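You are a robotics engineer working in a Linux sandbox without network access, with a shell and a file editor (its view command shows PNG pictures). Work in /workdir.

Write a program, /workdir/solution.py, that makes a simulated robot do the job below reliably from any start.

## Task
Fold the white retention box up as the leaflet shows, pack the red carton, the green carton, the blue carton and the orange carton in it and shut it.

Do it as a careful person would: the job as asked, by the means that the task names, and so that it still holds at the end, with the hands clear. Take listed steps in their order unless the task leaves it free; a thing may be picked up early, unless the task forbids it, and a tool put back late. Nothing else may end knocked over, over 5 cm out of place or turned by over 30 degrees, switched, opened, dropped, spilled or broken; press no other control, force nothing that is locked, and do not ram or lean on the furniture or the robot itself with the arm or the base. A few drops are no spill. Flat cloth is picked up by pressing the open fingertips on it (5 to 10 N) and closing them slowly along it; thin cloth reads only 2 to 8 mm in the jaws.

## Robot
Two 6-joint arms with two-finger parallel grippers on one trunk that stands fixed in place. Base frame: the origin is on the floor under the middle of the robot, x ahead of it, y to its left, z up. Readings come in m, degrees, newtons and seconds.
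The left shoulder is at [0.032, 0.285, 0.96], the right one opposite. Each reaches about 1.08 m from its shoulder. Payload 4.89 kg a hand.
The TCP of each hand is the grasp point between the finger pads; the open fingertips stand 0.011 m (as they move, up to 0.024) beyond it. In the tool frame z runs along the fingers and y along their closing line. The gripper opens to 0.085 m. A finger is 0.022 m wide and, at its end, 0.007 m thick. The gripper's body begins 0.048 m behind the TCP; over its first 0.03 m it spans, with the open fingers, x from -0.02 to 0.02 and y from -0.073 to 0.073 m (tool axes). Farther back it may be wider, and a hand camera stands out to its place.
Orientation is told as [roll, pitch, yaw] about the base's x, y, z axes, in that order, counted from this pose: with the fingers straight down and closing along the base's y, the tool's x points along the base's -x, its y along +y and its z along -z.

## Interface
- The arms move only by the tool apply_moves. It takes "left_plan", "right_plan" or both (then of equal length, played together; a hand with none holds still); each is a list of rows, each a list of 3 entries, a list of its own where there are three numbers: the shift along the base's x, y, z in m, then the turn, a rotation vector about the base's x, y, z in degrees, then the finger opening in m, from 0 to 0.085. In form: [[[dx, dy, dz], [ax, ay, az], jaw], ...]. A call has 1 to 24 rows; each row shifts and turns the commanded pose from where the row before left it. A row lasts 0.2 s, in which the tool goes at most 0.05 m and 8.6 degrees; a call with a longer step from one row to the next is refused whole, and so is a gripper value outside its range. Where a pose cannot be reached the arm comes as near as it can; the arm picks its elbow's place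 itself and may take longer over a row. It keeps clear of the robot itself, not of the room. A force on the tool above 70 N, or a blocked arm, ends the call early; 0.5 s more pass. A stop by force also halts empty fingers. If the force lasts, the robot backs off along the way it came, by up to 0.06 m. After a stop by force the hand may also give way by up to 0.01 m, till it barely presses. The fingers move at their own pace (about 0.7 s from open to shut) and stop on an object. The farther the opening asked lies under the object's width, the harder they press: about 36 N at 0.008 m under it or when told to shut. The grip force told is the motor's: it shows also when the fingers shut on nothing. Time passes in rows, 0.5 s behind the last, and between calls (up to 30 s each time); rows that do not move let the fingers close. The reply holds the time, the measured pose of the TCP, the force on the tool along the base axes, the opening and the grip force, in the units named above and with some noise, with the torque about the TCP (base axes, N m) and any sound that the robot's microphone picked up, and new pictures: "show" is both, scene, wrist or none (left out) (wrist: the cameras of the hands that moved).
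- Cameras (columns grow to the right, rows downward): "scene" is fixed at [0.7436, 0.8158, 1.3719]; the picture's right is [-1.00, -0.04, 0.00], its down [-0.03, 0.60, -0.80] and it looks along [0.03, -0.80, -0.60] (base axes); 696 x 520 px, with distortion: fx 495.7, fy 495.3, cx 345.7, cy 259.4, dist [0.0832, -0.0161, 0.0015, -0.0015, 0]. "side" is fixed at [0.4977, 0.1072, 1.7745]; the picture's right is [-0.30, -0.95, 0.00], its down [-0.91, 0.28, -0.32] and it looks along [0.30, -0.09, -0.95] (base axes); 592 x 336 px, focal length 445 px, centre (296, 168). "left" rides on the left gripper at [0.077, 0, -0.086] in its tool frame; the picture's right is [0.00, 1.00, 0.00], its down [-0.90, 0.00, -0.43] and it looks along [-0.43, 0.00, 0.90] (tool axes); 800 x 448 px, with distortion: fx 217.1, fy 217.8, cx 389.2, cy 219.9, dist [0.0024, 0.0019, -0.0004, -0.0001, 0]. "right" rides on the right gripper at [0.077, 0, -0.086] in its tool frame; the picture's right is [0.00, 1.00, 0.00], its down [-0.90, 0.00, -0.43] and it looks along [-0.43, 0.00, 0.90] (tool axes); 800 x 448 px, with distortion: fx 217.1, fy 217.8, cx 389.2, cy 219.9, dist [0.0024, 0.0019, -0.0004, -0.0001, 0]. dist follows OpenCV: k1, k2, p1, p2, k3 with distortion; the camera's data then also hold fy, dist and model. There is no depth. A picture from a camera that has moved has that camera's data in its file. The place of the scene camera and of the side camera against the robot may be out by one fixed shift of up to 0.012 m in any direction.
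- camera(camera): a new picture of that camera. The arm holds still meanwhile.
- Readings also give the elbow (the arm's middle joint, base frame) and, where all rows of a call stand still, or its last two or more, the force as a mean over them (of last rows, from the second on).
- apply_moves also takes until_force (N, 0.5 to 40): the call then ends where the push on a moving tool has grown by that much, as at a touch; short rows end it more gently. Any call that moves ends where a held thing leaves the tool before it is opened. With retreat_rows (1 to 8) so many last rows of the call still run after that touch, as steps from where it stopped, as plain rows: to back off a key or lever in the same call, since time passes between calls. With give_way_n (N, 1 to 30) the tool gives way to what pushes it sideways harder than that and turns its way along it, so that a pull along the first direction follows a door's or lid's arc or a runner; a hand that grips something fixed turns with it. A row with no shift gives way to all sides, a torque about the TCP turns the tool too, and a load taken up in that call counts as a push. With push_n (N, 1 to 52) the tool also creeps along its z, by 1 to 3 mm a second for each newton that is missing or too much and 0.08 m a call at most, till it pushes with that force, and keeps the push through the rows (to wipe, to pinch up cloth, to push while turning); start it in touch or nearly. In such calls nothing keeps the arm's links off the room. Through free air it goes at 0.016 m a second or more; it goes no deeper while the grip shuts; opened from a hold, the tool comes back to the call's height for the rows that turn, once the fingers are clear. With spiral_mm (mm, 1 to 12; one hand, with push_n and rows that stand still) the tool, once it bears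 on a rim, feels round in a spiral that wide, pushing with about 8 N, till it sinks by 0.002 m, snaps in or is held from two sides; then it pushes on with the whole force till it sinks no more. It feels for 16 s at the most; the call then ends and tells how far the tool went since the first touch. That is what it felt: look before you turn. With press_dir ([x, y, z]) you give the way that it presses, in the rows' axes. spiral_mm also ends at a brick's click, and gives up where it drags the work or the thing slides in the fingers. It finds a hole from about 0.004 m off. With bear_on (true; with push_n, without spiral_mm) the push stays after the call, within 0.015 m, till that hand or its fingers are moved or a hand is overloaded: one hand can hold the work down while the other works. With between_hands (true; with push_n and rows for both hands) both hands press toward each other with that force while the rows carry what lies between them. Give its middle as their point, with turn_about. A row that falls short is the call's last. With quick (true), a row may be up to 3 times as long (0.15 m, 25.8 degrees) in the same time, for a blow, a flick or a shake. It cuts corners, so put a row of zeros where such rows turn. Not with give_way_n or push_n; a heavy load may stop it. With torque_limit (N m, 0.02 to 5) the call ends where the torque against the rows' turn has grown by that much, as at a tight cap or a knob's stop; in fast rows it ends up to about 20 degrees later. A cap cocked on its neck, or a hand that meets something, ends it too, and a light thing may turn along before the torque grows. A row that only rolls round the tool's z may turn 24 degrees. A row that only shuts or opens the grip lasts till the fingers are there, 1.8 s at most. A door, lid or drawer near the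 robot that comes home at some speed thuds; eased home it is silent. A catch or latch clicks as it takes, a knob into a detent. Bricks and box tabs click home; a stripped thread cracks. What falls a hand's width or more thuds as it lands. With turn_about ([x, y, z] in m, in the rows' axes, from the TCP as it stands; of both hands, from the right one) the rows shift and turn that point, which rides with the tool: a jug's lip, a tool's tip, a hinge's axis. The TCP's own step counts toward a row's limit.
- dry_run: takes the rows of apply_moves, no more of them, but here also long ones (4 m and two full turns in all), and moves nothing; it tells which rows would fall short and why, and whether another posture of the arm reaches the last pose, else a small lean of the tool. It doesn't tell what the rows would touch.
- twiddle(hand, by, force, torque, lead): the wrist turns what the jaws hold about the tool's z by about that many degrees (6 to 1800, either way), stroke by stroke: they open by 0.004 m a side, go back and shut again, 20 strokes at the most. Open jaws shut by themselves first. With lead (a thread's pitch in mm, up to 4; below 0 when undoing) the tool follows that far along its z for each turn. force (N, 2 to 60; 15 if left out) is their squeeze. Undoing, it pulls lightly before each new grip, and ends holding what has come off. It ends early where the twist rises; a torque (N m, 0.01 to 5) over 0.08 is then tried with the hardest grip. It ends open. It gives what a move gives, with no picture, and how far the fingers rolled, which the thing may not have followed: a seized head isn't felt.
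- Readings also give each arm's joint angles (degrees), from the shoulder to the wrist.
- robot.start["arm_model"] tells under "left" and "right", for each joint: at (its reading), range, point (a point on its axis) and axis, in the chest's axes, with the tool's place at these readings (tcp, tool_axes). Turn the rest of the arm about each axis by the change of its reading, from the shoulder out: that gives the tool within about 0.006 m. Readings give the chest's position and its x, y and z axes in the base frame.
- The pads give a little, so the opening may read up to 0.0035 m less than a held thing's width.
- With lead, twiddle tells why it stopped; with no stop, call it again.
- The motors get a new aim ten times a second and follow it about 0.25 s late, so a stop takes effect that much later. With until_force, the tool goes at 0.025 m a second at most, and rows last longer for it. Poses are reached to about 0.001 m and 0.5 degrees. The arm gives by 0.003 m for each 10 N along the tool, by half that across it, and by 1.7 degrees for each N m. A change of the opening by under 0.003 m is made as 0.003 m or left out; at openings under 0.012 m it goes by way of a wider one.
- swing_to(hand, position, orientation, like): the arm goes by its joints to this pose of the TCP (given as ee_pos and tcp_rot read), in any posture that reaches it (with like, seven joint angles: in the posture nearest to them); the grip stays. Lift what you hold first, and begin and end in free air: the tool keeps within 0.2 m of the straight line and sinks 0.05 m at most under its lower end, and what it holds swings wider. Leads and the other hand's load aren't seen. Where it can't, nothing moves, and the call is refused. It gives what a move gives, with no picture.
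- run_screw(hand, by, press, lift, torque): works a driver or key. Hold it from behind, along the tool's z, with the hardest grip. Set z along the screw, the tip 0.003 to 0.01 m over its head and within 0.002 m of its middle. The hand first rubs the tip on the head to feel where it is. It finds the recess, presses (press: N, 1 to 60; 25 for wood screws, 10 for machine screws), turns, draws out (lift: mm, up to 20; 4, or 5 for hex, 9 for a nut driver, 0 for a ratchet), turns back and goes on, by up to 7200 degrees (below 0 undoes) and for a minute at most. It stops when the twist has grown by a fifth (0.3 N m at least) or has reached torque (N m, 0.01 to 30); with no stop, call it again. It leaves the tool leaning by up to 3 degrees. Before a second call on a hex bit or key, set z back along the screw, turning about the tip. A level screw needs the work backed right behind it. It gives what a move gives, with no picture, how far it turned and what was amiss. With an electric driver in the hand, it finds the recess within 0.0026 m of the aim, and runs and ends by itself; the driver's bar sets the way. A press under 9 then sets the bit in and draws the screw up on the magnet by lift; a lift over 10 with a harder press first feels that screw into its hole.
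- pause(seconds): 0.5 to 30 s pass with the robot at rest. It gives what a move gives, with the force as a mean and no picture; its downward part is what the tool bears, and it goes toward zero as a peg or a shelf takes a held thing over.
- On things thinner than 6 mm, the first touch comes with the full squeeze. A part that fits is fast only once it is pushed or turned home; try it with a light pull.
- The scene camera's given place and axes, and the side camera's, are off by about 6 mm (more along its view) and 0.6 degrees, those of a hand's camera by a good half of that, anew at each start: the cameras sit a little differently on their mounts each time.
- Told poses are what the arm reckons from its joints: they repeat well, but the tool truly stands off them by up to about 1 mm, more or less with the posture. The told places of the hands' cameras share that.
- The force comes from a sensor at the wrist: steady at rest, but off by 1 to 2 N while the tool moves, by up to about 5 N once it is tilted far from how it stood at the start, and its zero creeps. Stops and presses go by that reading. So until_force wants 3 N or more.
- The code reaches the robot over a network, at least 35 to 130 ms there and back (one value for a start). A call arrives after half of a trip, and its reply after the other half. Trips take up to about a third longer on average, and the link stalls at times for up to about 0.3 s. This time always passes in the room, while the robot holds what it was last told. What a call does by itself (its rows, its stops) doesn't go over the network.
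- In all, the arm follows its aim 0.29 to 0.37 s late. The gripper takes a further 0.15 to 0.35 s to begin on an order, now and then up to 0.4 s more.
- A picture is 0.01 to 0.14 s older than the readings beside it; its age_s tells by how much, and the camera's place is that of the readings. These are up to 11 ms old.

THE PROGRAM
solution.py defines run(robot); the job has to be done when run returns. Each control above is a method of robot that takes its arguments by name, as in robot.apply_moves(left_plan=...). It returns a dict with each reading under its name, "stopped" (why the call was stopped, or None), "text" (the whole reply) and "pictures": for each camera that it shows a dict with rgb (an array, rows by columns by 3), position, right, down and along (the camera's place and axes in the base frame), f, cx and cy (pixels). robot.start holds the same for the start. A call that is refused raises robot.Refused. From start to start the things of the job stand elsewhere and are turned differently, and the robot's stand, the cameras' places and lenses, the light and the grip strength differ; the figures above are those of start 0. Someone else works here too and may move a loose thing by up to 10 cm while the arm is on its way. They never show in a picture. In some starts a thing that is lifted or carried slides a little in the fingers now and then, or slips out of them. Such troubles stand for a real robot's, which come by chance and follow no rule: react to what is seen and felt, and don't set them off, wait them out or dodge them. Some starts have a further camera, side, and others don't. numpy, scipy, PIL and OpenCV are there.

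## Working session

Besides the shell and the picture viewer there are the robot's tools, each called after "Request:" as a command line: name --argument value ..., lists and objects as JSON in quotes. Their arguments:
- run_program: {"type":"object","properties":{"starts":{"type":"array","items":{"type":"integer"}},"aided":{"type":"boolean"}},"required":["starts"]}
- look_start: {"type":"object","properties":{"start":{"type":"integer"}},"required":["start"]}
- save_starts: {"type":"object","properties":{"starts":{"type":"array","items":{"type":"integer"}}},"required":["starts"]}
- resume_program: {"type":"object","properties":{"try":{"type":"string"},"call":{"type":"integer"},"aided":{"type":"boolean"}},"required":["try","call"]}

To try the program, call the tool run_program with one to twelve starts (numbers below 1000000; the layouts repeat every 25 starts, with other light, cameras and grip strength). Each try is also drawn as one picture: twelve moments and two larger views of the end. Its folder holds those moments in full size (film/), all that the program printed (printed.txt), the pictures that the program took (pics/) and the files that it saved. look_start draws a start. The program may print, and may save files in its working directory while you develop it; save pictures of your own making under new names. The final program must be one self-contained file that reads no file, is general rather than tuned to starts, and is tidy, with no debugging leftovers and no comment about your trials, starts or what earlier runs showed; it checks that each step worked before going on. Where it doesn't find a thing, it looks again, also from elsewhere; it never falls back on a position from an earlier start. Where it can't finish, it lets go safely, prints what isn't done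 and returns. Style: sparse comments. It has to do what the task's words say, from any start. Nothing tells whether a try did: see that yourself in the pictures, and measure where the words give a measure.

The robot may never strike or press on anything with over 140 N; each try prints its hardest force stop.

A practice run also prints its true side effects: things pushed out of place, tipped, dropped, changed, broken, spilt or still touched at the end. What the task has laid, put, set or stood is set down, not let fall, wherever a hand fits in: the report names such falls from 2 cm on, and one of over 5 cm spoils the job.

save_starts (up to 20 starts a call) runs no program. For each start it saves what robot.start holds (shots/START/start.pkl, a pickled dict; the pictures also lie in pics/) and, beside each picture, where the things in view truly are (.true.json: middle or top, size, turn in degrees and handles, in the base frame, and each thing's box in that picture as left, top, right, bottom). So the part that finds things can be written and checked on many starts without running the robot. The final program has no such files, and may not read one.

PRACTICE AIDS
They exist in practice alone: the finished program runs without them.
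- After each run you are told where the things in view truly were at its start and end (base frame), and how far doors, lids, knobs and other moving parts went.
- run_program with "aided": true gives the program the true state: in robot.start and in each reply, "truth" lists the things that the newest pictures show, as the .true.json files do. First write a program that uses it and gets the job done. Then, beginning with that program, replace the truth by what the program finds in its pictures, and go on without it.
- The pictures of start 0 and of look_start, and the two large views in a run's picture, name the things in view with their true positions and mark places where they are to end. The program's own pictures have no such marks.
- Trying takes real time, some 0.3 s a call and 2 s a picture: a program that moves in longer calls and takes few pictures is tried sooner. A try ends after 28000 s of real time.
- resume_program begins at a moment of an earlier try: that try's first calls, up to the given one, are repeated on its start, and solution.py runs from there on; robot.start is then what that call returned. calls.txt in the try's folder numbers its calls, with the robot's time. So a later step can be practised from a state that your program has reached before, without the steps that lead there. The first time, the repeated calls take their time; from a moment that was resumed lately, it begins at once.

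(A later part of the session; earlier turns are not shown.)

```bash
cd /workdir; for d in runs/069*; do grep '  SL' $d/log.txt | head -14 | sed "s/array//g; s/  */ /g; s/\[ /[/g; s/[(),']//g"; echo; done
```

```text
 SL [796. -30.1 -21.2] [796. -30. -21.] r [100.  -141.3 -1.5] [-0.  -0.5 -1.1] l [-120.  141.7 -0.7] [-0.7 0.7 1.5]
 SL [766.6 -28.4 -17.7] [769. -29. -19.] r [100.6 -138.5 -1.6] [0.1 0.3 -0.5] l [-126.8 137.9 -0.6] [0.2 0.5 -0.5]
 SL [737.2 -26.8 -14.1] [741. -27. -15.] r [99.7 -140.4 -1.1] [-0.4 -0.  -0.1] l [-126.5 138.6 -0.6] [0.3 0.8 -0.6]
 SL [707.8 -25.1 -10.6] [711. -25. -12.] r [100.3 -139.5 -1.5] [0.5 -0.3 -0.8] l [-127.  137.6 -0.9] [0.1 0.3 -0.2]
 SL [678.4 -23.4 -7.1] [682. -23. -8.] r [99.7 -139.7 -1.4] [0.7 0.4 -1.3] l [-126.1 138.4 0.1] [0.3 1.5 0.5]
 SL [649. -21.7 -3.5] [655. -19. -6.] r [100.4 -139.1 -1.3] [0.3 -0.4 0.2] l [-132.4 133.3 -0.6] [1.3 2.2 3.2]
 SL [619.5 -20. 0. ] [636. -11. -6.] r [99.3 -141.  -1.6] [0.9 -0.3 2. ] l [-150.3 116.8 -1.5] [0.4 0.5 0. ]
 SL [635.8 -11.3 -6.2] [636. -11. -6.] r [99.3 -141.5 -1.3] [-1.  0.3 -0.8] l [-119.9 141.2 -3.9] [-0.3 1.  -0.5]
 SL [633.1 -12.8 -5.2] [636. -12. -6.] r [99.3 -140.5 -1.4] [-0.1 -0.1 -0.7] l [-124.9 138.2 -3.9] [0.2 0.9 -0.2]
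 SL [630.4 -14.2 -4.2] [634. -15. -5.] r [98.6 -139.1 -1.3] [0.3 0.  -0.8] l [-126.  139.4 -3.9] [0.3 1.2 0. ]
 SL [627.7 -15.7 -3.1] [630. -15. -4.] r [100.  -139.5 -1.5] [-0.6 0.2 -0.6] l [-125.  138.4 -4. ] [0.1 1.  0.1]
 SL [625. -17.1 -2.1] [628. -17. -3.] r [99.4 -139.1 -1.5] [-0.4 -0.5 -0.9] l [-125.1 139.1 -4. ] [0.3 1.3 -0.1]
 SL [622.3 -18.6 -1. ] [626. -18. -2.] r [99.  -139.7 -1.6] [-0.1 0.2 -0.3] l [-127.3 138.3 -3. ] [0.5 1.1 -1. ]
 SL [619.5 -20. 0. ] [623. -20. -1.] r [98.7 -139.1 0.2] [-0.6 0.1 1.1] l [-125.5 139.2 -4.3] [0.4 1.5 -0.4]

 SL [825.2 -88.9 37.9] [825. -90. 38.] r [-100.1 -139.7 -1.2] [-0.6 -0.8 1.8] l [121.6 140.8 -0.9] [0.1 0.3 -0.2]
 SL [799.2 -77.4 31.6] [803. -75. 32.] r [-106.5 -140.1 -1.2] [0.4 -1.1 -0.1] l [116.5 139.6 -0.8] [0.2 -0.2 0.4]
 SL [773.2 -65.9 25.3] [778. -64. 26.] r [-107.4 -139.1 -0.7] [0.3 -1.4 1. ] l [117.4 138.9 -0.9] [0.4 0.  0.5]
 SL [747.3 -54.4 19. ] [753. -52. 20.] r [-108.8 -139.  -1.1] [0.6 -1.1 2.2] l [117.5 138.3 -0.9] [0.3 -0.4 0. ]
 SL [721.3 -43. 12.6] [726. -42. 13.] r [-107.  -140.1 -1.2] [0.8 -1.4 1.2] l [115.8 139.5 -0.9] [0.4 -0.7 0. ]
 SL [695.3 -31.5 6.3] [701. -31. 7.] r [-108.5 -139.3 -1.1] [0.8 -1.9 2.3] l [116.7 138.7 -0.1] [1.3 -0.6 1.5]
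 SL [669.3 -20. 0. ] [686. -26. 4.] r [-127.  -125.5 -1. ] [0.1 -0.3 1.1] l [114.9 138.8 1.2] [2.8 -0.3 6.6]
 SL [687.4 -24.7 3.6] [687. -25. 4.] r [99.7 -141.8 -1.1] [-0.1 -1.3 2.5] l [-119.3 141.7 -3.2] [-0.7 0.5 0.2]
 SL [684.4 -23.9 3. ] [685. -24. 3.] r [100. -141. -1.] [0.5 -1.3 0.1] l [-120.9 140.2 -3.3] [-0.5 0.2 0.3]
 SL [681.4 -23.1 2.4] [682. -24. 2.] r [100.4 -139.3 -1. ] [-0.7 -0.2 0.3] l [-122.3 141.  -3.4] [-0.3 -0.6 0. ]
 SL [678.4 -22.3 1.8] [680. -24. 2.] r [98.5 -140.3 -1.3] [0.4 -0.9 1. ] l [-121.8 142.8 -3.4] [-0.  -0.3 0. ]
 SL [675.3 -21.6 1.2] [677. -23. 1.] r [98.6 -139.2 -1.1] [-0.4 -0.5 0.6] l [-123.3 141.5 -3.2] [0.  0.  0.1]
 SL [672.3 -20.8 0.6] [674. -22. 0.] r [100.1 -139.7 -1.2] [-0.1 -0.5 0.1] l [-123.3 140.2 -3.3] [0.5 -0.1 0.5]
 SL [669.3 -20. 0. ] [671. -21. 0.] r [98.6 -140.  -1.1] [0.7 -1.1 -0.5] l [-122.6 141.5 -2.4] [0.2 0.  0. ]
```

```bash
cd /workdir; src/build dev exp=x7; python -c "import solution"
```

```text
(no output)
```

Request:
run_program --starts '[250,252,254,257,259,262,264,268]' --aided true

```text
start 250: the program ran to its end; ended at 1035 s after 577 calls; force stops 0; side effects: ret red was dropped, not set down; red carton was let fall 5 cm into its place; picture: runs/070_start250/film.png
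truly, at the start (base frame, m): white retention box middle [0.758, -0.028, 0.741], turned -41.0 degrees; red carton middle [0.907, 0.421, 0.75], turned 113.0 degrees; white retention box inside top [0.759, -0.027, 0.743], turned -41.0 degrees; green carton middle [0.845, 0.325, 0.75], turned -139.0 degrees; blue carton middle [0.665, -0.337, 0.75], turned 31.0 degrees; orange carton middle [0.868, -0.366, 0.75], turned 47.0 degrees; white retention box right front ear middle [0.78, -0.183, 0.741], turned to -0.0 degrees (shut 90.0, open 0.0); white retention box inner wall middle [0.652, -0.151, 0.741], turned to -0.0 degrees (shut 90.0, open 0.0); white retention box wall top middle [0.671, -0.129, 0.741], turned to -0.0 degrees (shut 90.0, open 0.0); white retention box front wall middle [0.691, -0.106, 0.741], turned to -0.0 degrees (shut 90.0, open 0.0); white retention box left lid wing middle [0.811, 0.197, 0.741], turned to 0.0 degrees (shut 90.0, open 0.0); white retention box left back ear middle [0.736, 0.126, 0.741], turned to 0.0 degrees (shut 90.0, open 0.0); white retention box right side middle [0.848, -0.106, 0.741], turned to -0.0 degrees (shut 90.0, open 0.0); white retention box left front ear middle [0.602, -0.029, 0.741], turned to -0.0 degrees (shut 90.0, open 0.0); white retention box left side middle [0.669, 0.049, 0.741], turned to -0.0 degrees (shut 90.0, open 0.0); white retention box lid middle [0.89, 0.124, 0.741], turned to 0.0 degrees (shut 90.0, open 0.0)
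truly, at the end (base frame, m): white retention box middle [0.633, -0.019, 0.741], turned -1.0 degrees; red carton middle [0.596, 0.009, 0.753], turned 179.0 degrees; white retention box inside top [0.633, -0.017, 0.743], turned -1.0 degrees; green carton middle [0.671, 0.009, 0.776], turned 99.0 degrees; blue carton middle [0.665, -0.337, 0.75], turned 31.0 degrees; orange carton middle [0.868, -0.366, 0.75], turned 47.0 degrees; white retention box lid flap middle [0.637, 0.208, 0.886], turned to 59.9 degrees (shut 90.0, open 0.0); white retention box right lid wing middle [0.722, 0.143, 0.837], turned to 94.6 degrees (shut 90.0, open 0.0); white retention box lid middle [0.636, 0.155, 0.819], turned to 0.0 degrees (shut 90.0, open 0.0); white retention box left lid wing middle [0.55, 0.147, 0.837], turned to 93.1 degrees (shut 90.0, open 0.0); white retention box wall top middle [0.631, -0.092, 0.794], turned to 94.4 degrees (shut 90.0, open 0.0); white retention box right front ear middle [0.693, -0.093, 0.767], turned to 89.6 degrees (shut 90.0, open 0.0); white retention box front wall middle [0.631, -0.096, 0.768], turned to 89.5 degrees (shut 90.0, open 0.0); white retention box inner wall middle [0.631, -0.088, 0.768], turned to 84.8 degrees (shut 90.0, open 0.0); white retention box back wall middle [0.635, 0.079, 0.758], turned to 38.5 degrees (shut 90.0, open 0.0); white retention box right back ear middle [0.696, 0.053, 0.767], turned to 89.6 degrees (shut 90.0, open 0.0)
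truly, parts that move: white retention box right front ear turns from 90 (shut) to 0 (open) degrees: -0 at the start, -70.2 to 150.3 on the way, 89.6 at the end; white retention box inner wall turns from 90 (shut) to 0 (open) degrees: -0 at the start, -0 to 108.9 on the way, 84.8 at the end; white retention box wall top turns from 90 (shut) to 0 (open) degrees: -0 at the start, -0 to 98.6 on the way, 94.4 at the end; white retention box front wall turns from 90 (shut) to 0 (open) degrees: -0 at the start, -0 to 90.5 on the way, 89.5 at the end; white retention box left lid wing turns from 90 (shut) to 0 (open) degrees: 0 at the start, 0 to 161.9 on the way, 93.1 at the end; white retention box left back ear turns from 90 (shut) to 0 (open) degrees: 0 at the start, -63.1 to 151.1 on the way, 87.7 at the end; white retention box right side turns from 90 (shut) to 0 (open) degrees: -0 at the start, -0 to 158.4 on the way, 91.3 at the end; white retention box left front ear turns from 90 (shut) to 0 (open) degrees: -0 at the start, -63.1 to 150.9 on the way, 89.6 at the end

start 252: the program ran to its end; ended at 195 s after 162 calls; force stops 0; side effects: none; picture: runs/070_start252/film.png
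truly, at the start (base frame, m): white retention box middle [0.802, 0.011, 0.741], turned 155.0 degrees; red carton middle [0.787, 0.286, 0.75], turned -64.0 degrees; white retention box inside top [0.802, 0.01, 0.743], turned 155.0 degrees; green carton middle [0.97, 0.219, 0.75], turned 123.0 degrees; blue carton middle [0.756, -0.394, 0.75], turned -132.0 degrees; orange carton middle [0.901, -0.422, 0.75], turned -64.0 degrees; white retention box right front ear middle [0.738, 0.154, 0.741], turned to -0.0 degrees (shut 90.0, open 0.0); white retention box inner wall middle [0.87, 0.159, 0.741], turned to -0.0 degrees (shut 90.0, open 0.0); white retention box wall top middle [0.858, 0.132, 0.741], turned to -0.0 degrees (shut 90.0, open 0.0); white retention box front wall middle [0.845, 0.105, 0.741], turned to -0.0 degrees (shut 90.0, open 0.0); white retention box right side middle [0.695, 0.061, 0.741], turned to 0.0 degrees (shut 90.0, open 0.0); white retention box left front ear middle [0.952, 0.055, 0.741], turned to -0.0 degrees (shut 90.0, open 0.0); white retention box right back ear middle [0.652, -0.033, 0.741], turned to 0.0 degrees (shut 90.0, open 0.0)
truly, at the end (base frame, m): white retention box middle [0.802, 0.011, 0.741], turned 155.0 degrees; red carton middle [0.799, 0.4, 0.75], turned -64.0 degrees; white retention box inside top [0.802, 0.01, 0.743], turned 155.0 degrees; green carton middle [0.889, 0.471, 0.75], turned 122.0 degrees; blue carton middle [0.756, -0.394, 0.75], turned -132.0 degrees; orange carton middle [0.901, -0.422, 0.75], turned -64.0 degrees; white retention box lid flap middle [0.679, -0.257, 0.741], turned to 0.0 degrees (shut 90.0, open 0.0); white retention box left lid wing middle [0.814, -0.219, 0.741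], turned to 0.0 degrees (shut 90.0, open 0.0); white retention box lid middle [0.718, -0.172, 0.741], turned to 0.0 degrees (shut 90.0, open 0.0); white retention box right front ear middle [0.738, 0.154, 0.741], turned to -0.0 degrees (shut 90.0, open 0.0); white retention box right lid wing middle [0.619, -0.13, 0.741], turned to 0.0 degrees (shut 90.0, open 0.0); white retention box inner wall middle [0.87, 0.159, 0.741], turned to -0.0 degrees (shut 90.0, open 0.0); white retention box wall top middle [0.858, 0.132, 0.741], turned to -0.0 degrees (shut 90.0, open 0.0); white retention box left back ear middle [0.867, -0.131, 0.741], turned to 0.0 degrees (shut 90.0, open 0.0); white retention box back wall middle [0.759, -0.083, 0.741], turned to -0.0 degrees (shut 90.0, open 0.0); white retention box front wall middle [0.845, 0.105, 0.741], turned to -0.0 degrees (shut 90.0, open 0.0)
truly, parts that move: white retention box right front ear turns from 90 (shut) to 0 (open) degrees: -0 at the start, -0 to -0 on the way, -0 at the end; white retention box inner wall turns from 90 (shut) to 0 (open) degrees: -0 at the start, -0 to -0 on the way, -0 at the end; white retention box wall top turns from 90 (shut) to 0 (open) degrees: -0 at the start, -0 to -0 on the way, -0 at the end; white retention box front wall turns from 90 (shut) to 0 (open) degrees: -0 at the start, -0 to -0 on the way, -0 at the end; white retention box right side turns from 90 (shut) to 0 (open) degrees: 0 at the start, 0 to 0 on the way, 0 at the end; white retention box left front ear turns from 90 (shut) to 0 (open) degrees: -0 at the start, -0 to -0 on the way, -0 at the end; white retention box right back ear turns from 90 (shut) to 0 (open) degrees: 0 at the start, 0 to 0 on the way, 0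 at the end; white retention box lid flap turns from 90 (shut) to 0 (open) degrees: 0 at the start, 0 to 0 on the way, 0 at the end

start 254: the program ran to its end; ended at 1004 s after 583 calls; force stops 0; side effects: ret blue was dropped, not set down; ret orange was dropped, not set down; blue carton was let fall 6 cm into its place; orange carton was let fall 6 cm into its place; picture: runs/070_start254/film.png
truly, at the start (base frame, m): white retention box middle [0.729, 0.03, 0.741], turned -172.0 degrees; red carton middle [0.975, 0.24, 0.75], turned 160.0 degrees; white retention box inside top [0.73, 0.028, 0.743], turned -172.0 degrees; green carton middle [0.748, 0.317, 0.75], turned -100.0 degrees; blue carton middle [0.694, -0.369, 0.75], turned 105.0 degrees; orange carton middle [0.86, -0.318, 0.75], turned -110.0 degrees; white retention box inner wall middle [0.707, 0.191, 0.741], turned to -0.0 degrees (shut 90.0, open 0.0); white retention box wall top middle [0.711, 0.162, 0.741], turned to -0.0 degrees (shut 90.0, open 0.0); white retention box front wall middle [0.715, 0.132, 0.741], turned to -0.0 degrees (shut 90.0, open 0.0); white retention box right front ear middle [0.599, 0.116, 0.741], turned to -0.0 degrees (shut 90.0, open 0.0); white retention box right lid wing middle [0.651, -0.187, 0.741], turned to 0.0 degrees (shut 90.0, open 0.0); white retention box left front ear middle [0.832, 0.148, 0.741], turned to -0.0 degrees (shut 90.0, open 0.0); white retention box right side middle [0.612, 0.014, 0.741], turned to 0.0 degrees (shut 90.0, open 0.0); white retention box right back ear middle [0.626, -0.088, 0.741], turned to 0.0 degrees (shut 90.0, open 0.0); white retention box lid flap middle [0.769, -0.262,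 0.741], turned to 0.0 degrees (shut 90.0, open 0.0); white retention box lid middle [0.757, -0.169, 0.741], turned to 0.0 degrees (shut 90.0, open 0.0)
truly, at the end (base frame, m): white retention box middle [0.68, 0.026, 0.741], turned -179.0 degrees; red carton middle [0.642, -0.002, 0.753], turned -179.0 degrees; white retention box inside top [0.68, 0.024, 0.743], turned -179.0 degrees; green carton middle [0.718, -0.002, 0.753], turned -179.0 degrees; blue carton middle [0.641, 0.052, 0.753], turned -180.0 degrees; orange carton middle [0.716, 0.053, 0.753], turned -179.0 degrees; white retention box wall top middle [0.679, 0.099, 0.794], turned to 94.6 degrees (shut 90.0, open 0.0); white retention box front wall middle [0.679, 0.103, 0.768], turned to 89.5 degrees (shut 90.0, open 0.0); white retention box left front ear middle [0.741, 0.1, 0.767], turned to 89.6 degrees (shut 90.0, open 0.0); white retention box lid flap middle [0.679, 0.091, 0.773], turned to 87.5 degrees (shut 90.0, open 0.0); white retention box inner wall middle [0.679, 0.095, 0.768], turned to 84.7 degrees (shut 90.0, open 0.0); white retention box right front ear middle [0.618, 0.099, 0.767], turned to 89.6 degrees (shut 90.0, open 0.0); white retention box back wall middle [0.681, -0.052, 0.768], turned to 87.6 degrees (shut 90.0, open 0.0); white retention box left back ear middle [0.743, -0.047, 0.767], turned to 89.5 degrees (shut 90.0, open 0.0); white retention box lid middle [0.68, 0.019, 0.795], turned to 92.1 degrees (shut 90.0, open 0.0); white retention box right back ear middle [0.619, -0.048, 0.767], turned to 89.5 degrees (shut 90.0, open 0.0)
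truly, parts that move: white retention box inner wall turns from 90 (shut) to 0 (open) degrees: -0 at the start, -0 to 108.9 on the way, 84.7 at the end; white retention box wall top turns from 90 (shut) to 0 (open) degrees: -0 at the start, -0 to 99 on the way, 94.6 at the end; white retention box front wall turns from 90 (shut) to 0 (open) degrees: -0 at the start, -0.1 to 90.5 on the way, 89.5 at the end; white retention box right front ear turns from 90 (shut) to 0 (open) degrees: -0 at the start, -70.9 to 146.2 on the way, 89.6 at the end; white retention box right lid wing turns from 90 (shut) to 0 (open) degrees: 0 at the start, 0 to 163.8 on the way, 94 at the end; white retention box left front ear turns from 90 (shut) to 0 (open) degrees: -0 at the start, -68.5 to 141.4 on the way, 89.6 at the end; white retention box right side turns from 90 (shut) to 0 (open) degrees: 0 at the start, -1.5 to 158.6 on the way, 91.2 at the end; white retention box right back ear turns from 90 (shut) to 0 (open) degrees: 0 at the start, -70.9 to 153.2 on the way, 89.5 at the end

start 257: the program ran to its end; ended at 1114 s after 608 calls; force stops 0; side effects: none; picture: runs/070_start257/film.png
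truly, at the start (base frame, m): white retention box middle [0.802, 0.025, 0.741], turned 174.0 degrees; red carton middle [0.804, 0.282, 0.75], turned 3.0 degrees; white retention box inside top [0.801, 0.023, 0.743], turned 174.0 degrees; green carton middle [0.726, 0.403, 0.75], turned 96.0 degrees; blue carton middle [0.762, -0.427, 0.75], turned -171.0 degrees; orange carton middle [0.66, -0.356, 0.75], turned 69.0 degrees; white retention box lid flap middle [0.772, -0.268, 0.741], turned to 0.0 degrees (shut 90.0, open 0.0); white retention box right lid wing middle [0.674, -0.168, 0.741], turned to 0.0 degrees (shut 90.0, open 0.0); white retention box lid middle [0.781, -0.175, 0.741], turned to 0.0 degrees (shut 90.0, open 0.0); white retention box right front ear middle [0.694, 0.139, 0.741], turned to -0.0 degrees (shut 90.0, open 0.0); white retention box right back ear middle [0.674, -0.065, 0.741], turned to 0.0 degrees (shut 90.0, open 0.0); white retention box left lid wing middle [0.888, -0.189, 0.741], turned to 0.0 degrees (shut 90.0, open 0.0); white retention box right side middle [0.684, 0.037, 0.741], turned to -0.0 degrees (shut 90.0, open 0.0); white retention box back wall middle [0.791, -0.078, 0.741], turned to -0.0 degrees (shut 90.0, open 0.0); white retention box wall top middle [0.815, 0.157, 0.741], turned to -0.0 degrees (shut 90.0, open 0.0); white retention box front wall middle [0.812, 0.128, 0.741], turned to -0.0 degrees (shut 90.0, open 0.0)
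truly, at the end (base frame, m): white retention box middle [0.68, 0.023, 0.741], turned -179.0 degrees; red carton middle [0.642, -0.006, 0.753], turned 1.0 degrees; white retention box inside top [0.68, 0.021, 0.743], turned -179.0 degrees; green carton middle [0.718, -0.005, 0.761], turned 1.0 degrees; blue carton middle [0.641, 0.048, 0.753], turned -179.0 degrees; orange carton middle [0.716, 0.049, 0.753], turned -179.0 degrees; white retention box wall top middle [0.678, 0.096, 0.794], turned to 94.4 degrees (shut 90.0, open 0.0); white retention box front wall middle [0.678, 0.1, 0.768], turned to 89.5 degrees (shut 90.0, open 0.0); white retention box left front ear middle [0.74, 0.097, 0.768], turned to 89.6 degrees (shut 90.0, open 0.0); white retention box lid flap middle [0.679, 0.088, 0.773], turned to 87.7 degrees (shut 90.0, open 0.0); white retention box inner wall middle [0.678, 0.092, 0.768], turned to 84.8 degrees (shut 90.0, open 0.0); white retention box right front ear middle [0.617, 0.095, 0.767], turned to 89.6 degrees (shut 90.0, open 0.0); white retention box back wall middle [0.681, -0.055, 0.768], turned to 87.6 degrees (shut 90.0, open 0.0); white retention box left back ear middle [0.743, -0.049, 0.768], turned to 89.5 degrees (shut 90.0, open 0.0); white retention box right back ear middle [0.619, -0.052, 0.767], turned to 89.5 degrees (shut 90.0, open 0.0); white retention box lid middle [0.68, 0.016, 0.795], turned to 92.0 degrees (shut 90.0, open 0.0)
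truly, parts that move: white retention box lid flap turns from 90 (shut) to 0 (open) degrees: 0 at the start, -4.7 to 111.3 on the way, 87.7 at the end; white retention box right lid wing turns from 90 (shut) to 0 (open) degrees: 0 at the start, 0 to 162.2 on the way, 93.1 at the end; white retention box lid turns from 90 (shut) to 0 (open) degrees: 0 at the start, -1.6 to 92 on the way, 92 at the end; white retention box right front ear turns from 90 (shut) to 0 (open) degrees: -0 at the start, -68.7 to 151.4 on the way, 89.6 at the end; white retention box right back ear turns from 90 (shut) to 0 (open) degrees: 0 at the start, -68.7 to 152.4 on the way, 89.5 at the end; white retention box left lid wing turns from 90 (shut) to 0 (open) degrees: 0 at the start, 0 to 163.6 on the way, 93.9 at the end; white retention box right side turns from 90 (shut) to 0 (open) degrees: -0 at the start, -1.2 to 158 on the way, 91.2 at the end; white retention box back wall turns from 90 (shut) to 0 (open) degrees: -0 at the start, -1.1 to 90.5 on the way, 87.6 at the end

start 259: the program ran to its end; ended at 1114 s after 623 calls; force stops 0; side effects: ret blue was dropped, not set down; blue carton was let fall 5 cm into its place; picture: runs/070_start259/film.png
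truly, at the start (base frame, m): white retention box middle [0.752, 0.078, 0.741], turned 173.0 degrees; red carton middle [0.88, 0.389, 0.75], turned -5.0 degrees; white retention box inside top [0.752, 0.076, 0.743], turned 173.0 degrees; green carton middle [0.903, 0.316, 0.75], turned 140.0 degrees; blue carton middle [0.72, -0.308, 0.75], turned 102.0 degrees; orange carton middle [0.732, -0.452, 0.75], turned 162.0 degrees; white retention box right lid wing middle [0.622, -0.113, 0.741], turned to 0.0 degrees (shut 90.0, open 0.0); white retention box lid flap middle [0.718, -0.215, 0.741], turned to 0.0 degrees (shut 90.0, open 0.0); white retention box lid middle [0.729, -0.122, 0.741], turned to 0.0 degrees (shut 90.0, open 0.0); white retention box right front ear middle [0.646, 0.193, 0.741], turned to -0.0 degrees (shut 90.0, open 0.0); white retention box inner wall middle [0.77, 0.24, 0.741], turned to -0.0 degrees (shut 90.0, open 0.0); white retention box right back ear middle [0.623, -0.01, 0.741], turned to 0.0 degrees (shut 90.0, open 0.0); white retention box wall top middle [0.767, 0.21, 0.741], turned to -0.0 degrees (shut 90.0, open 0.0); white retention box front wall middle [0.764, 0.181, 0.741], turned to -0.0 degrees (shut 90.0, open 0.0); white retention box back wall middle [0.74, -0.025, 0.741], turned to -0.0 degrees (shut 90.0, open 0.0); white retention box right side middle [0.634, 0.092, 0.741], turned to 0.0 degrees (shut 90.0, open 0.0)
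truly, at the end (base frame, m): white retention box middle [0.679, 0.022, 0.741], turned -179.0 degrees; red carton middle [0.642, -0.007, 0.761], turned 0.0 degrees; white retention box inside top [0.679, 0.02, 0.743], turned -179.0 degrees; green carton middle [0.717, -0.006, 0.753], turned -179.0 degrees; blue carton middle [0.639, 0.047, 0.753], turned -179.0 degrees; orange carton middle [0.71, 0.049, 0.753], turned 2.0 degrees; white retention box wall top middle [0.678, 0.095, 0.794], turned to 94.5 degrees (shut 90.0, open 0.0); white retention box front wall middle [0.678, 0.099, 0.768], turned to 89.5 degrees (shut 90.0, open 0.0); white retention box left front ear middle [0.74, 0.096, 0.767], turned to 89.6 degrees (shut 90.0, open 0.0); white retention box lid flap middle [0.678, 0.087, 0.773], turned to 87.6 degrees (shut 90.0, open 0.0); white retention box inner wall middle [0.678, 0.092, 0.768], turned to 84.8 degrees (shut 90.0, open 0.0); white retention box right front ear middle [0.616, 0.094, 0.767], turned to 89.6 degrees (shut 90.0, open 0.0); white retention box back wall middle [0.68, -0.056, 0.768], turned to 87.6 degrees (shut 90.0, open 0.0); white retention box left back ear middle [0.742, -0.051, 0.767], turned to 89.5 degrees (shut 90.0, open 0.0); white retention box right back ear middle [0.619, -0.053, 0.767], turned to 89.5 degrees (shut 90.0, open 0.0); white retention box lid middle [0.679, 0.015, 0.795], turned to 92.1 degrees (shut 90.0, open 0.0)
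truly, parts that move: white retention box right lid wing turns from 90 (shut) to 0 (open) degrees: 0 at the start, 0 to 163.3 on the way, 93.7 at the end; white retention box lid flap turns from 90 (shut) to 0 (open) degrees: 0 at the start, -9.1 to 111 on the way, 87.6 at the end; white retention box lid turns from 90 (shut) to 0 (open) degrees: 0 at the start, -3 to 92.1 on the way, 92.1 at the end; white retention box right front ear turns from 90 (shut) to 0 (open) degrees: -0 at the start, -69.7 to 144.8 on the way, 89.6 at the end; white retention box inner wall turns from 90 (shut) to 0 (open) degrees: -0 at the start, -0 to 109.2 on the way, 84.8 at the end; white retention box right back ear turns from 90 (shut) to 0 (open) degrees: 0 at the start, -69.7 to 152.8 on the way, 89.5 at the end; white retention box wall top turns from 90 (shut) to 0 (open) degrees: -0 at the start, -0 to 99 on the way, 94.5 at the end; white retention box front wall turns from 90 (shut) to 0 (open) degrees: -0 at the start, -0.1 to 90.5 on the way, 89.5 at the end

start 262: the program ran to its end; ended at 853 s after 483 calls; force stops 0; side effects: none; picture: runs/070_start262/film.png
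truly, at the start (base frame, m): white retention box middle [0.76, -0.068, 0.741], turned 4.0 degrees; red carton middle [0.657, 0.297, 0.75], turned 54.0 degrees; white retention box inside top [0.76, -0.066, 0.743], turned 4.0 degrees; green carton middle [0.85, 0.307, 0.75], turned -45.0 degrees; blue carton middle [0.777, -0.441, 0.75], turned -138.0 degrees; orange carton middle [0.693, -0.361, 0.75], turned -8.0 degrees; white retention box left lid wing middle [0.639, 0.129, 0.741], turned to 0.0 degrees (shut 90.0, open 0.0); white retention box left front ear middle [0.65, -0.179, 0.741], turned to -0.0 degrees (shut 90.0, open 0.0); white retention box lid flap middle [0.739, 0.226, 0.741], turned to 0.0 degrees (shut 90.0, open 0.0); white retention box lid middle [0.746, 0.133, 0.741], turned to 0.0 degrees (shut 90.0, open 0.0); white retention box left back ear middle [0.635, 0.026, 0.741], turned to 0.0 degrees (shut 90.0, open 0.0); white retention box inner wall middle [0.772, -0.23, 0.741], turned to -0.0 degrees (shut 90.0, open 0.0); white retention box back wall middle [0.753, 0.035, 0.741], turned to -0.0 degrees (shut 90.0, open 0.0); white retention box wall top middle [0.77, -0.2, 0.741], turned to -0.0 degrees (shut 90.0, open 0.0); white retention box front wall middle [0.768, -0.171, 0.741], turned to -0.0 degrees (shut 90.0, open 0.0); white retention box left side middle [0.643, -0.076, 0.741], turned to -0.0 degrees (shut 90.0, open 0.0)
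truly, at the end (base frame, m): white retention box middle [0.627, -0.02, 0.741], turned 0.0 degrees; red carton middle [0.591, 0.014, 0.776], turned -75.0 degrees; white retention box inside top [0.627, -0.018, 0.743], turned 0.0 degrees; green carton middle [0.842, 0.4, 0.75], turned -45.0 degrees; blue carton middle [0.777, -0.441, 0.75], turned -138.0 degrees; orange carton middle [0.693, -0.361, 0.75], turned -8.0 degrees; white retention box lid flap middle [0.628, 0.211, 0.883], turned to 57.7 degrees (shut 90.0, open 0.0); white retention box right lid wing middle [0.713, 0.146, 0.835], turned to 93.4 degrees (shut 90.0, open 0.0); white retention box lid middle [0.627, 0.156, 0.817], turned to 0.0 degrees (shut 90.0, open 0.0); white retention box left lid wing middle [0.542, 0.146, 0.835], turned to 94.5 degrees (shut 90.0, open 0.0); white retention box wall top middle [0.627, -0.093, 0.794], turned to 94.4 degrees (shut 90.0, open 0.0); white retention box right front ear middle [0.689, -0.093, 0.767], turned to 89.6 degrees (shut 90.0, open 0.0); white retention box front wall middle [0.627, -0.097, 0.768], turned to 89.5 degrees (shut 90.0, open 0.0); white retention box inner wall middle [0.627, -0.089, 0.768], turned to 84.8 degrees (shut 90.0, open 0.0); white retention box back wall middle [0.627, 0.078, 0.758], turned to 37.4 degrees (shut 90.0, open 0.0); white retention box right back ear middle [0.689, 0.053, 0.767], turned to 91.0 degrees (shut 90.0, open 0.0)
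truly, parts that move: white retention box left lid wing turns from 90 (shut) to 0 (open) degrees: 0 at the start, 0 to 164.2 on the way, 94.5 at the end; white retention box left front ear turns from 90 (shut) to 0 (open) degrees: -0 at the start, -71.1 to 144 on the way, 89.6 at the end; white retention box lid flap turns from 90 (shut) to 0 (open) degrees: 0 at the start, 0 to 105.4 on the way, 57.7 at the end; white retention box lid turns from 90 (shut) to 0 (open) degrees: 0 at the start, -2 to 7.7 on the way, 0 at the end; white retention box left back ear turns from 90 (shut) to 0 (open) degrees: 0 at the start, -71.1 to 151.4 on the way, 87 at the end; white retention box inner wall turns from 90 (shut) to 0 (open) degrees: -0 at the start, -0 to 109 on the way, 84.8 at the end; white retention box back wall turns from 90 (shut) to 0 (open) degrees: -0 at the start, -1.2 to 89 on the way, 37.4 at the end; white retention box wall top turns from 90 (shut) to 0 (open) degrees: -0 at the start, -0 to 99 on the way, 94.4 at the end

start 264: the program ran to its end; ended at 911 s after 497 calls; force stops 0; side effects: none; picture: runs/070_start264/film.png
truly, at the start (base frame, m): white retention box middle [0.844, -0.039, 0.741], turned 176.0 degrees; red carton middle [0.931, 0.404, 0.75], turned 92.0 degrees; white retention box inside top [0.844, -0.04, 0.743], turned 176.0 degrees; green carton middle [0.866, 0.337, 0.75], turned 72.0 degrees; blue carton middle [0.675, -0.151, 0.75], turned -73.0 degrees; orange carton middle [0.938, -0.42, 0.75], turned -122.0 degrees; white retention box right back ear middle [0.719, -0.132, 0.741], turned to 0.0 degrees (shut 90.0, open 0.0); white retention box right lid wing middle [0.722, -0.235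, 0.741], turned to 0.0 degrees (shut 90.0, open 0.0); white retention box right side middle [0.726, -0.03, 0.741], turned to -0.0 degrees (shut 90.0, open 0.0)
truly, at the end (base frame, m): white retention box middle [0.677, 0.018, 0.741], turned -179.0 degrees; red carton middle [0.637, -0.011, 0.761], turned 1.0 degrees; white retention box inside top [0.677, 0.017, 0.743], turned -179.0 degrees; green carton middle [0.713, -0.009, 0.753], turned 1.0 degrees; blue carton middle [0.896, -0.026, 0.75], turned 3.0 degrees; orange carton middle [0.89, -0.47, 0.75], turned -121.0 degrees; white retention box lid flap middle [0.679, -0.212, 0.882], turned to 58.3 degrees (shut 90.0, open 0.0); white retention box left lid wing middle [0.764, -0.147, 0.835], turned to 94.0 degrees (shut 90.0, open 0.0); white retention box lid middle [0.679, -0.158, 0.817], turned to -0.0 degrees (shut 90.0, open 0.0); white retention box right lid wing middle [0.593, -0.149, 0.835], turned to 94.2 degrees (shut 90.0, open 0.0); white retention box wall top middle [0.676, 0.092, 0.794], turned to 94.5 degrees (shut 90.0, open 0.0); white retention box left front ear middle [0.738, 0.093, 0.768], turned to 89.6 degrees (shut 90.0, open 0.0); white retention box front wall middle [0.676, 0.095, 0.768], turned to 89.5 degrees (shut 90.0, open 0.0); white retention box inner wall middle [0.676, 0.088, 0.768], turned to 84.7 degrees (shut 90.0, open 0.0); white retention box right front ear middle [0.614, 0.091, 0.767], turned to 89.6 degrees (shut 90.0, open 0.0); white retention box back wall middle [0.678, -0.079, 0.758], turned to 37.1 degrees (shut 90.0, open 0.0)
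truly, parts that move: white retention box right back ear turns from 90 (shut) to 0 (open) degrees: 0 at the start, -71.1 to 152.4 on the way, 88 at the end; white retention box right lid wing turns from 90 (shut) to 0 (open) degrees: 0 at the start, 0 to 163.6 on the way, 94.2 at the end; white retention box right side turns from 90 (shut) to 0 (open) degrees: -0 at the start, -0.1 to 158.8 on the way, 91.3 at the end; white retention box lid flap turns from 90 (shut) to 0 (open) degrees: 0 at the start, 0 to 106.3 on the way, 58.3 at the end; white retention box lid turns from 90 (shut) to 0 (open) degrees: 0 at the start, -1.5 to 7.9 on the way, -0 at the end; white retention box back wall turns from 90 (shut) to 0 (open) degrees: -0 at the start, -1.1 to 88.9 on the way, 37.1 at the end; white retention box left lid wing turns from 90 (shut) to 0 (open) degrees: 0 at the start, 0 to 163.4 on the way, 94 at the end; white retention box inner wall turns from 90 (shut) to 0 (open) degrees: -0 at the start, -0 to 108.4 on the way, 84.7 at the end

start 268: the program ran to its end; ended at 1238 s after 693 calls; force stops 0; side effects: none; picture: runs/070_start268/film.png
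truly, at the start (base frame, m): white retention box middle [0.815, -0.072, 0.741], turned 30.0 degrees; red carton middle [0.798, 0.304, 0.75], turned -117.0 degrees; white retention box inside top [0.814, -0.071, 0.743], turned 30.0 degrees; green carton middle [0.897, 0.225, 0.75], turned -25.0 degrees; blue carton middle [0.76, -0.31, 0.75], turned -16.0 degrees; orange carton middle [0.902, -0.359, 0.75], turned -137.0 degrees; white retention box lid flap middle [0.668, 0.183, 0.741], turned to 0.0 degrees (shut 90.0, open 0.0); white retention box lid middle [0.715, 0.102, 0.741], turned to -0.0 degrees (shut 90.0, open 0.0); white retention box left side middle [0.713, -0.131, 0.741], turned to 0.0 degrees (shut 90.0, open 0.0); white retention box left lid wing middle [0.62, 0.051, 0.741], turned to 0.0 degrees (shut 90.0, open 0.0); white retention box left back ear middle [0.662, -0.043, 0.741], turned to 0.0 degrees (shut 90.0, open 0.0); white retention box right lid wing middle [0.806, 0.158, 0.741], turned to 0.0 degrees (shut 90.0, open 0.0); white retention box left front ear middle [0.764, -0.22, 0.741], turned to -0.0 degrees (shut 90.0, open 0.0); white retention box back wall middle [0.764, 0.017, 0.741], turned to -0.0 degrees (shut 90.0, open 0.0); white retention box right back ear middle [0.866, 0.075, 0.741], turned to 0.0 degrees (shut 90.0, open 0.0)
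truly, at the end (base frame, m): white retention box middle [0.729, -0.022, 0.741], turned -1.0 degrees; red carton middle [0.691, 0.007, 0.753], turned 179.0 degrees; white retention box inside top [0.729, -0.02, 0.743], turned -1.0 degrees; green carton middle [0.768, 0.005, 0.753], turned -1.0 degrees; blue carton middle [0.69, -0.047, 0.753], turned -1.0 degrees; orange carton middle [0.765, -0.048, 0.753], turned 179.0 degrees; white retention box wall top middle [0.727, -0.095, 0.794], turned to 94.5 degrees (shut 90.0, open 0.0); white retention box front wall middle [0.727, -0.099, 0.768], turned to 89.5 degrees (shut 90.0, open 0.0); white retention box lid flap middle [0.727, -0.087, 0.774], turned to 87.8 degrees (shut 90.0, open 0.0); white retention box inner wall middle [0.727, -0.092, 0.768], turned to 84.7 degrees (shut 90.0, open 0.0); white retention box left front ear middle [0.666, -0.094, 0.767], turned to 89.6 degrees (shut 90.0, open 0.0); white retention box right front ear middle [0.789, -0.097, 0.767], turned to 89.6 degrees (shut 90.0, open 0.0); white retention box back wall middle [0.731, 0.056, 0.768], turned to 87.6 degrees (shut 90.0, open 0.0); white retention box left back ear middle [0.669, 0.053, 0.767], turned to 89.5 degrees (shut 90.0, open 0.0); white retention box right back ear middle [0.792, 0.05, 0.767], turned to 89.5 degrees (shut 90.0, open 0.0); white retention box lid middle [0.729, -0.015, 0.795], turned to 91.9 degrees (shut 90.0, open 0.0)
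truly, parts that move: white retention box lid flap turns from 90 (shut) to 0 (open) degrees: 0 at the start, 0 to 109.9 on the way, 87.8 at the end; white retention box lid turns from 90 (shut) to 0 (open) degrees: -0 at the start, -1.8 to 91.9 on the way, 91.9 at the end; white retention box left side turns from 90 (shut) to 0 (open) degrees: 0 at the start, -0.6 to 158.1 on the way, 91.2 at the end; white retention box left lid wing turns from 90 (shut) to 0 (open) degrees: 0 at the start, -0.1 to 161.8 on the way, 92.8 at the end; white retention box left back ear turns from 90 (shut) to 0 (open) degrees: 0 at the start, -68.7 to 153.8 on the way, 89.5 at the end; white retention box right lid wing turns from 90 (shut) to 0 (open) degrees: 0 at the start, -0.1 to 162.9 on the way, 93.6 at the end; white retention box left front ear turns from 90 (shut) to 0 (open) degrees: -0 at the start, -68.8 to 151.5 on the way, 89.6 at the end; white retention box back wall turns from 90 (shut) to 0 (open) degrees: -0 at the start, -1.1 to 90.5 on the way, 87.6 at the end
```

```bash
cd /workdir; ./summ 070 | cut -c1-150; ./dropsum 070 | cut -c1-110
```

```text
070_start250 last 11 0:3 2:2 5:2 clicks 2 minsup 0.72 maxerr 1.2 Stopped: the green carton did not get into the box 
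070_start252 last 0 0:6 clicks 0 minsup 0.94 maxerr 0.6 Stopped: the box did not come to the table's edge 
070_start254 last 16 0:2 2:2 5:2 clicks 2 minsup 0.80 maxerr 1.3 
070_start257 last 16 0:2 2:2 5:2 clicks 2 minsup 0.78 maxerr 1.6 
070_start259 last 16 0:2 2:3 9:2 clicks 2 minsup 0.77 maxerr 1.7 
070_start262 last 10 2:3 9:2 clicks 2 minsup 0.76 maxerr 2.0 Stopped: the red carton did not get into the box 
070_start264 last 12 2:3 5:2 9:2 12:0!!!! clicks 2 minsup 0.77 maxerr 1.7 Stopped: a pose is out of reach 
070_start268 last 16 0:3 2:3 5:2 13:0! clicks 2 minsup 0.78 maxerr 0.8 
start250
   10 T [-36.7 29.7 13.] yaw 178.0 tilt 0 | | g12/7@12 @11 g0/7@10 @7 |
   11 T [134. 28. 33.] yaw 179.0 tilt 90 | | g0/52@54 @52 | g0/52@57 @55 | g0/52@57 @55 | g0/52@56 @54 | g0/52
start252
start254
   10 T [25.1 -96.5 10.] yaw -179.0 tilt 0 | | g30/7@14 @6 g0/7@10 @8 |
   11 T [39.7 -28.4 13.] yaw -177.0 tilt 0 | | g0/13@17 @16 |
   12 T [-44.5 -27.9 13.] yaw -179.0 tilt 0 | | g0/13@17 @15 |
   13 T [36.3 -28.5 13.] yaw -178.0 tilt 0 | | g0/13@17 @16 |
start257
   10 T [23.1 -98. 10.] yaw 5.0 tilt 0 | | g42/7@14 @7 g0/7@10 @7 |
   11 T [39.5 -45.9 21.] yaw -2.0 tilt 90 | | g30/28@34 @31 g0/22@25 @22 |
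   12 T [31.9 -25.3 13.] yaw -179.0 tilt 0 | | g0/13@17 @16 |
   13 T [170.3 19.4 10.] yaw 122.0 tilt 180 | | g0/7@10 @7 |
start259
   10 T [4.7 -40. 21.] yaw -2.0 tilt 90 | | g30/22@31 @25 g0/22@24 @21 |
   11 T [37.8 -24.6 13.] yaw 180.0 tilt 0 | | g0/13@18 @16 |
   12 T [-38.9 -27. 13.] yaw -178.0 tilt 0 | | g0/13@18 @16 |
   13 T [21. -26.5 25.] yaw 0.0 tilt 158 | | g0/13@40 g70/7@23 g0/13@18 @16 |
start262
   10 T [133.1 0.1 33.] yaw -41.0 tilt 90 | | g0/52@53 @52 | g0/52@56 @55 | g0/52@57 @55 | g0/52@58 @56 | g0/5
start264
   10 T [0.2 -36.4 21.] yaw -3.0 tilt 90 | | g0/22@26 @25 |
   11 T [37.2 -29.6 13.] yaw 0.0 tilt 180 | | g0/13@17 @16 |
   12 
start268
   10 T [-18.3 27.4 13.] yaw 178.0 tilt 0 | | g0/7@14 @10 |
   11 T [218.6 98.2 10.] yaw -1.0 tilt 0 | | g74/12@16 @12 g0/7@11 @6 |
   12 F [126. -377.4 39.] yaw -16.0 tilt 0 | | g30/7@14 @7 g0/7@11 @7 |
   13 | g0/7@11 @8 T [37.2 -123.8 10.] yaw 179.0 tilt 180 | | g30/7@14 @7 g0/7@11 @7 |
```

```bash
cd /workdir; ls; ls runs | tail -12; wc -l src/*.py; cat src/build
```

```text
dev
dropshow
dropsum
last
mont
pics
runs
shots
show
solution.py
spyshow
src
start0
summ
tmp
067_start245
068_start245
069_start206
069_start208
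070_start250
070_start252
070_start254
070_start257
070_start259
070_start262
070_start264
070_start268
  109 src/1_base.py
  369 src/2_see.py
  164 src/3_bot.py
  471 src/4_fold.py
  316 src/5_pack.py
   91 src/dev.py
   17 src/x1.py
   13 src/x2.py
    9 src/x3.py
    7 src/x4.py
    3 src/x5.py
   19 src/x6.py
   18 src/x7.py
   19 src/x8.py
    9 src/x9.py
 1634 total
#!/usr/bin/env python
"""build [final | dev] [stop=N] [resume=RUN:STEP]"""
import sys, glob, pickle
src = ''.join(open(f).read() for f in sorted(glob.glob('/workdir/src/[1-5]_*.py'))); opts = dict(a.split('=') for a in sys.argv[2:])
if sys.argv[1] == 'dev':
    src += open('/workdir/src/dev.py').read()
    if 'exp' in opts: src += open('/workdir/src/%s.py' % opts['exp']).read()
    if 'stop' in opts: src += 'STOP = %s\n' % opts['stop']
    if 'resume' in opts:
        run, step = opts['resume'].split(':'); d = glob.glob('/workdir/runs/%s*' % run)[0]
        snap = [s for s in pickle.load(open(d + '/snaps.pkl', 'rb')) if s['step'] == int(step)][0]; src += 'RESUME = %r\n' % snap; print(d, 'call', snap['call'])
open(opts.get('out', '/workdir/solution.py'), 'w').write(src)
```

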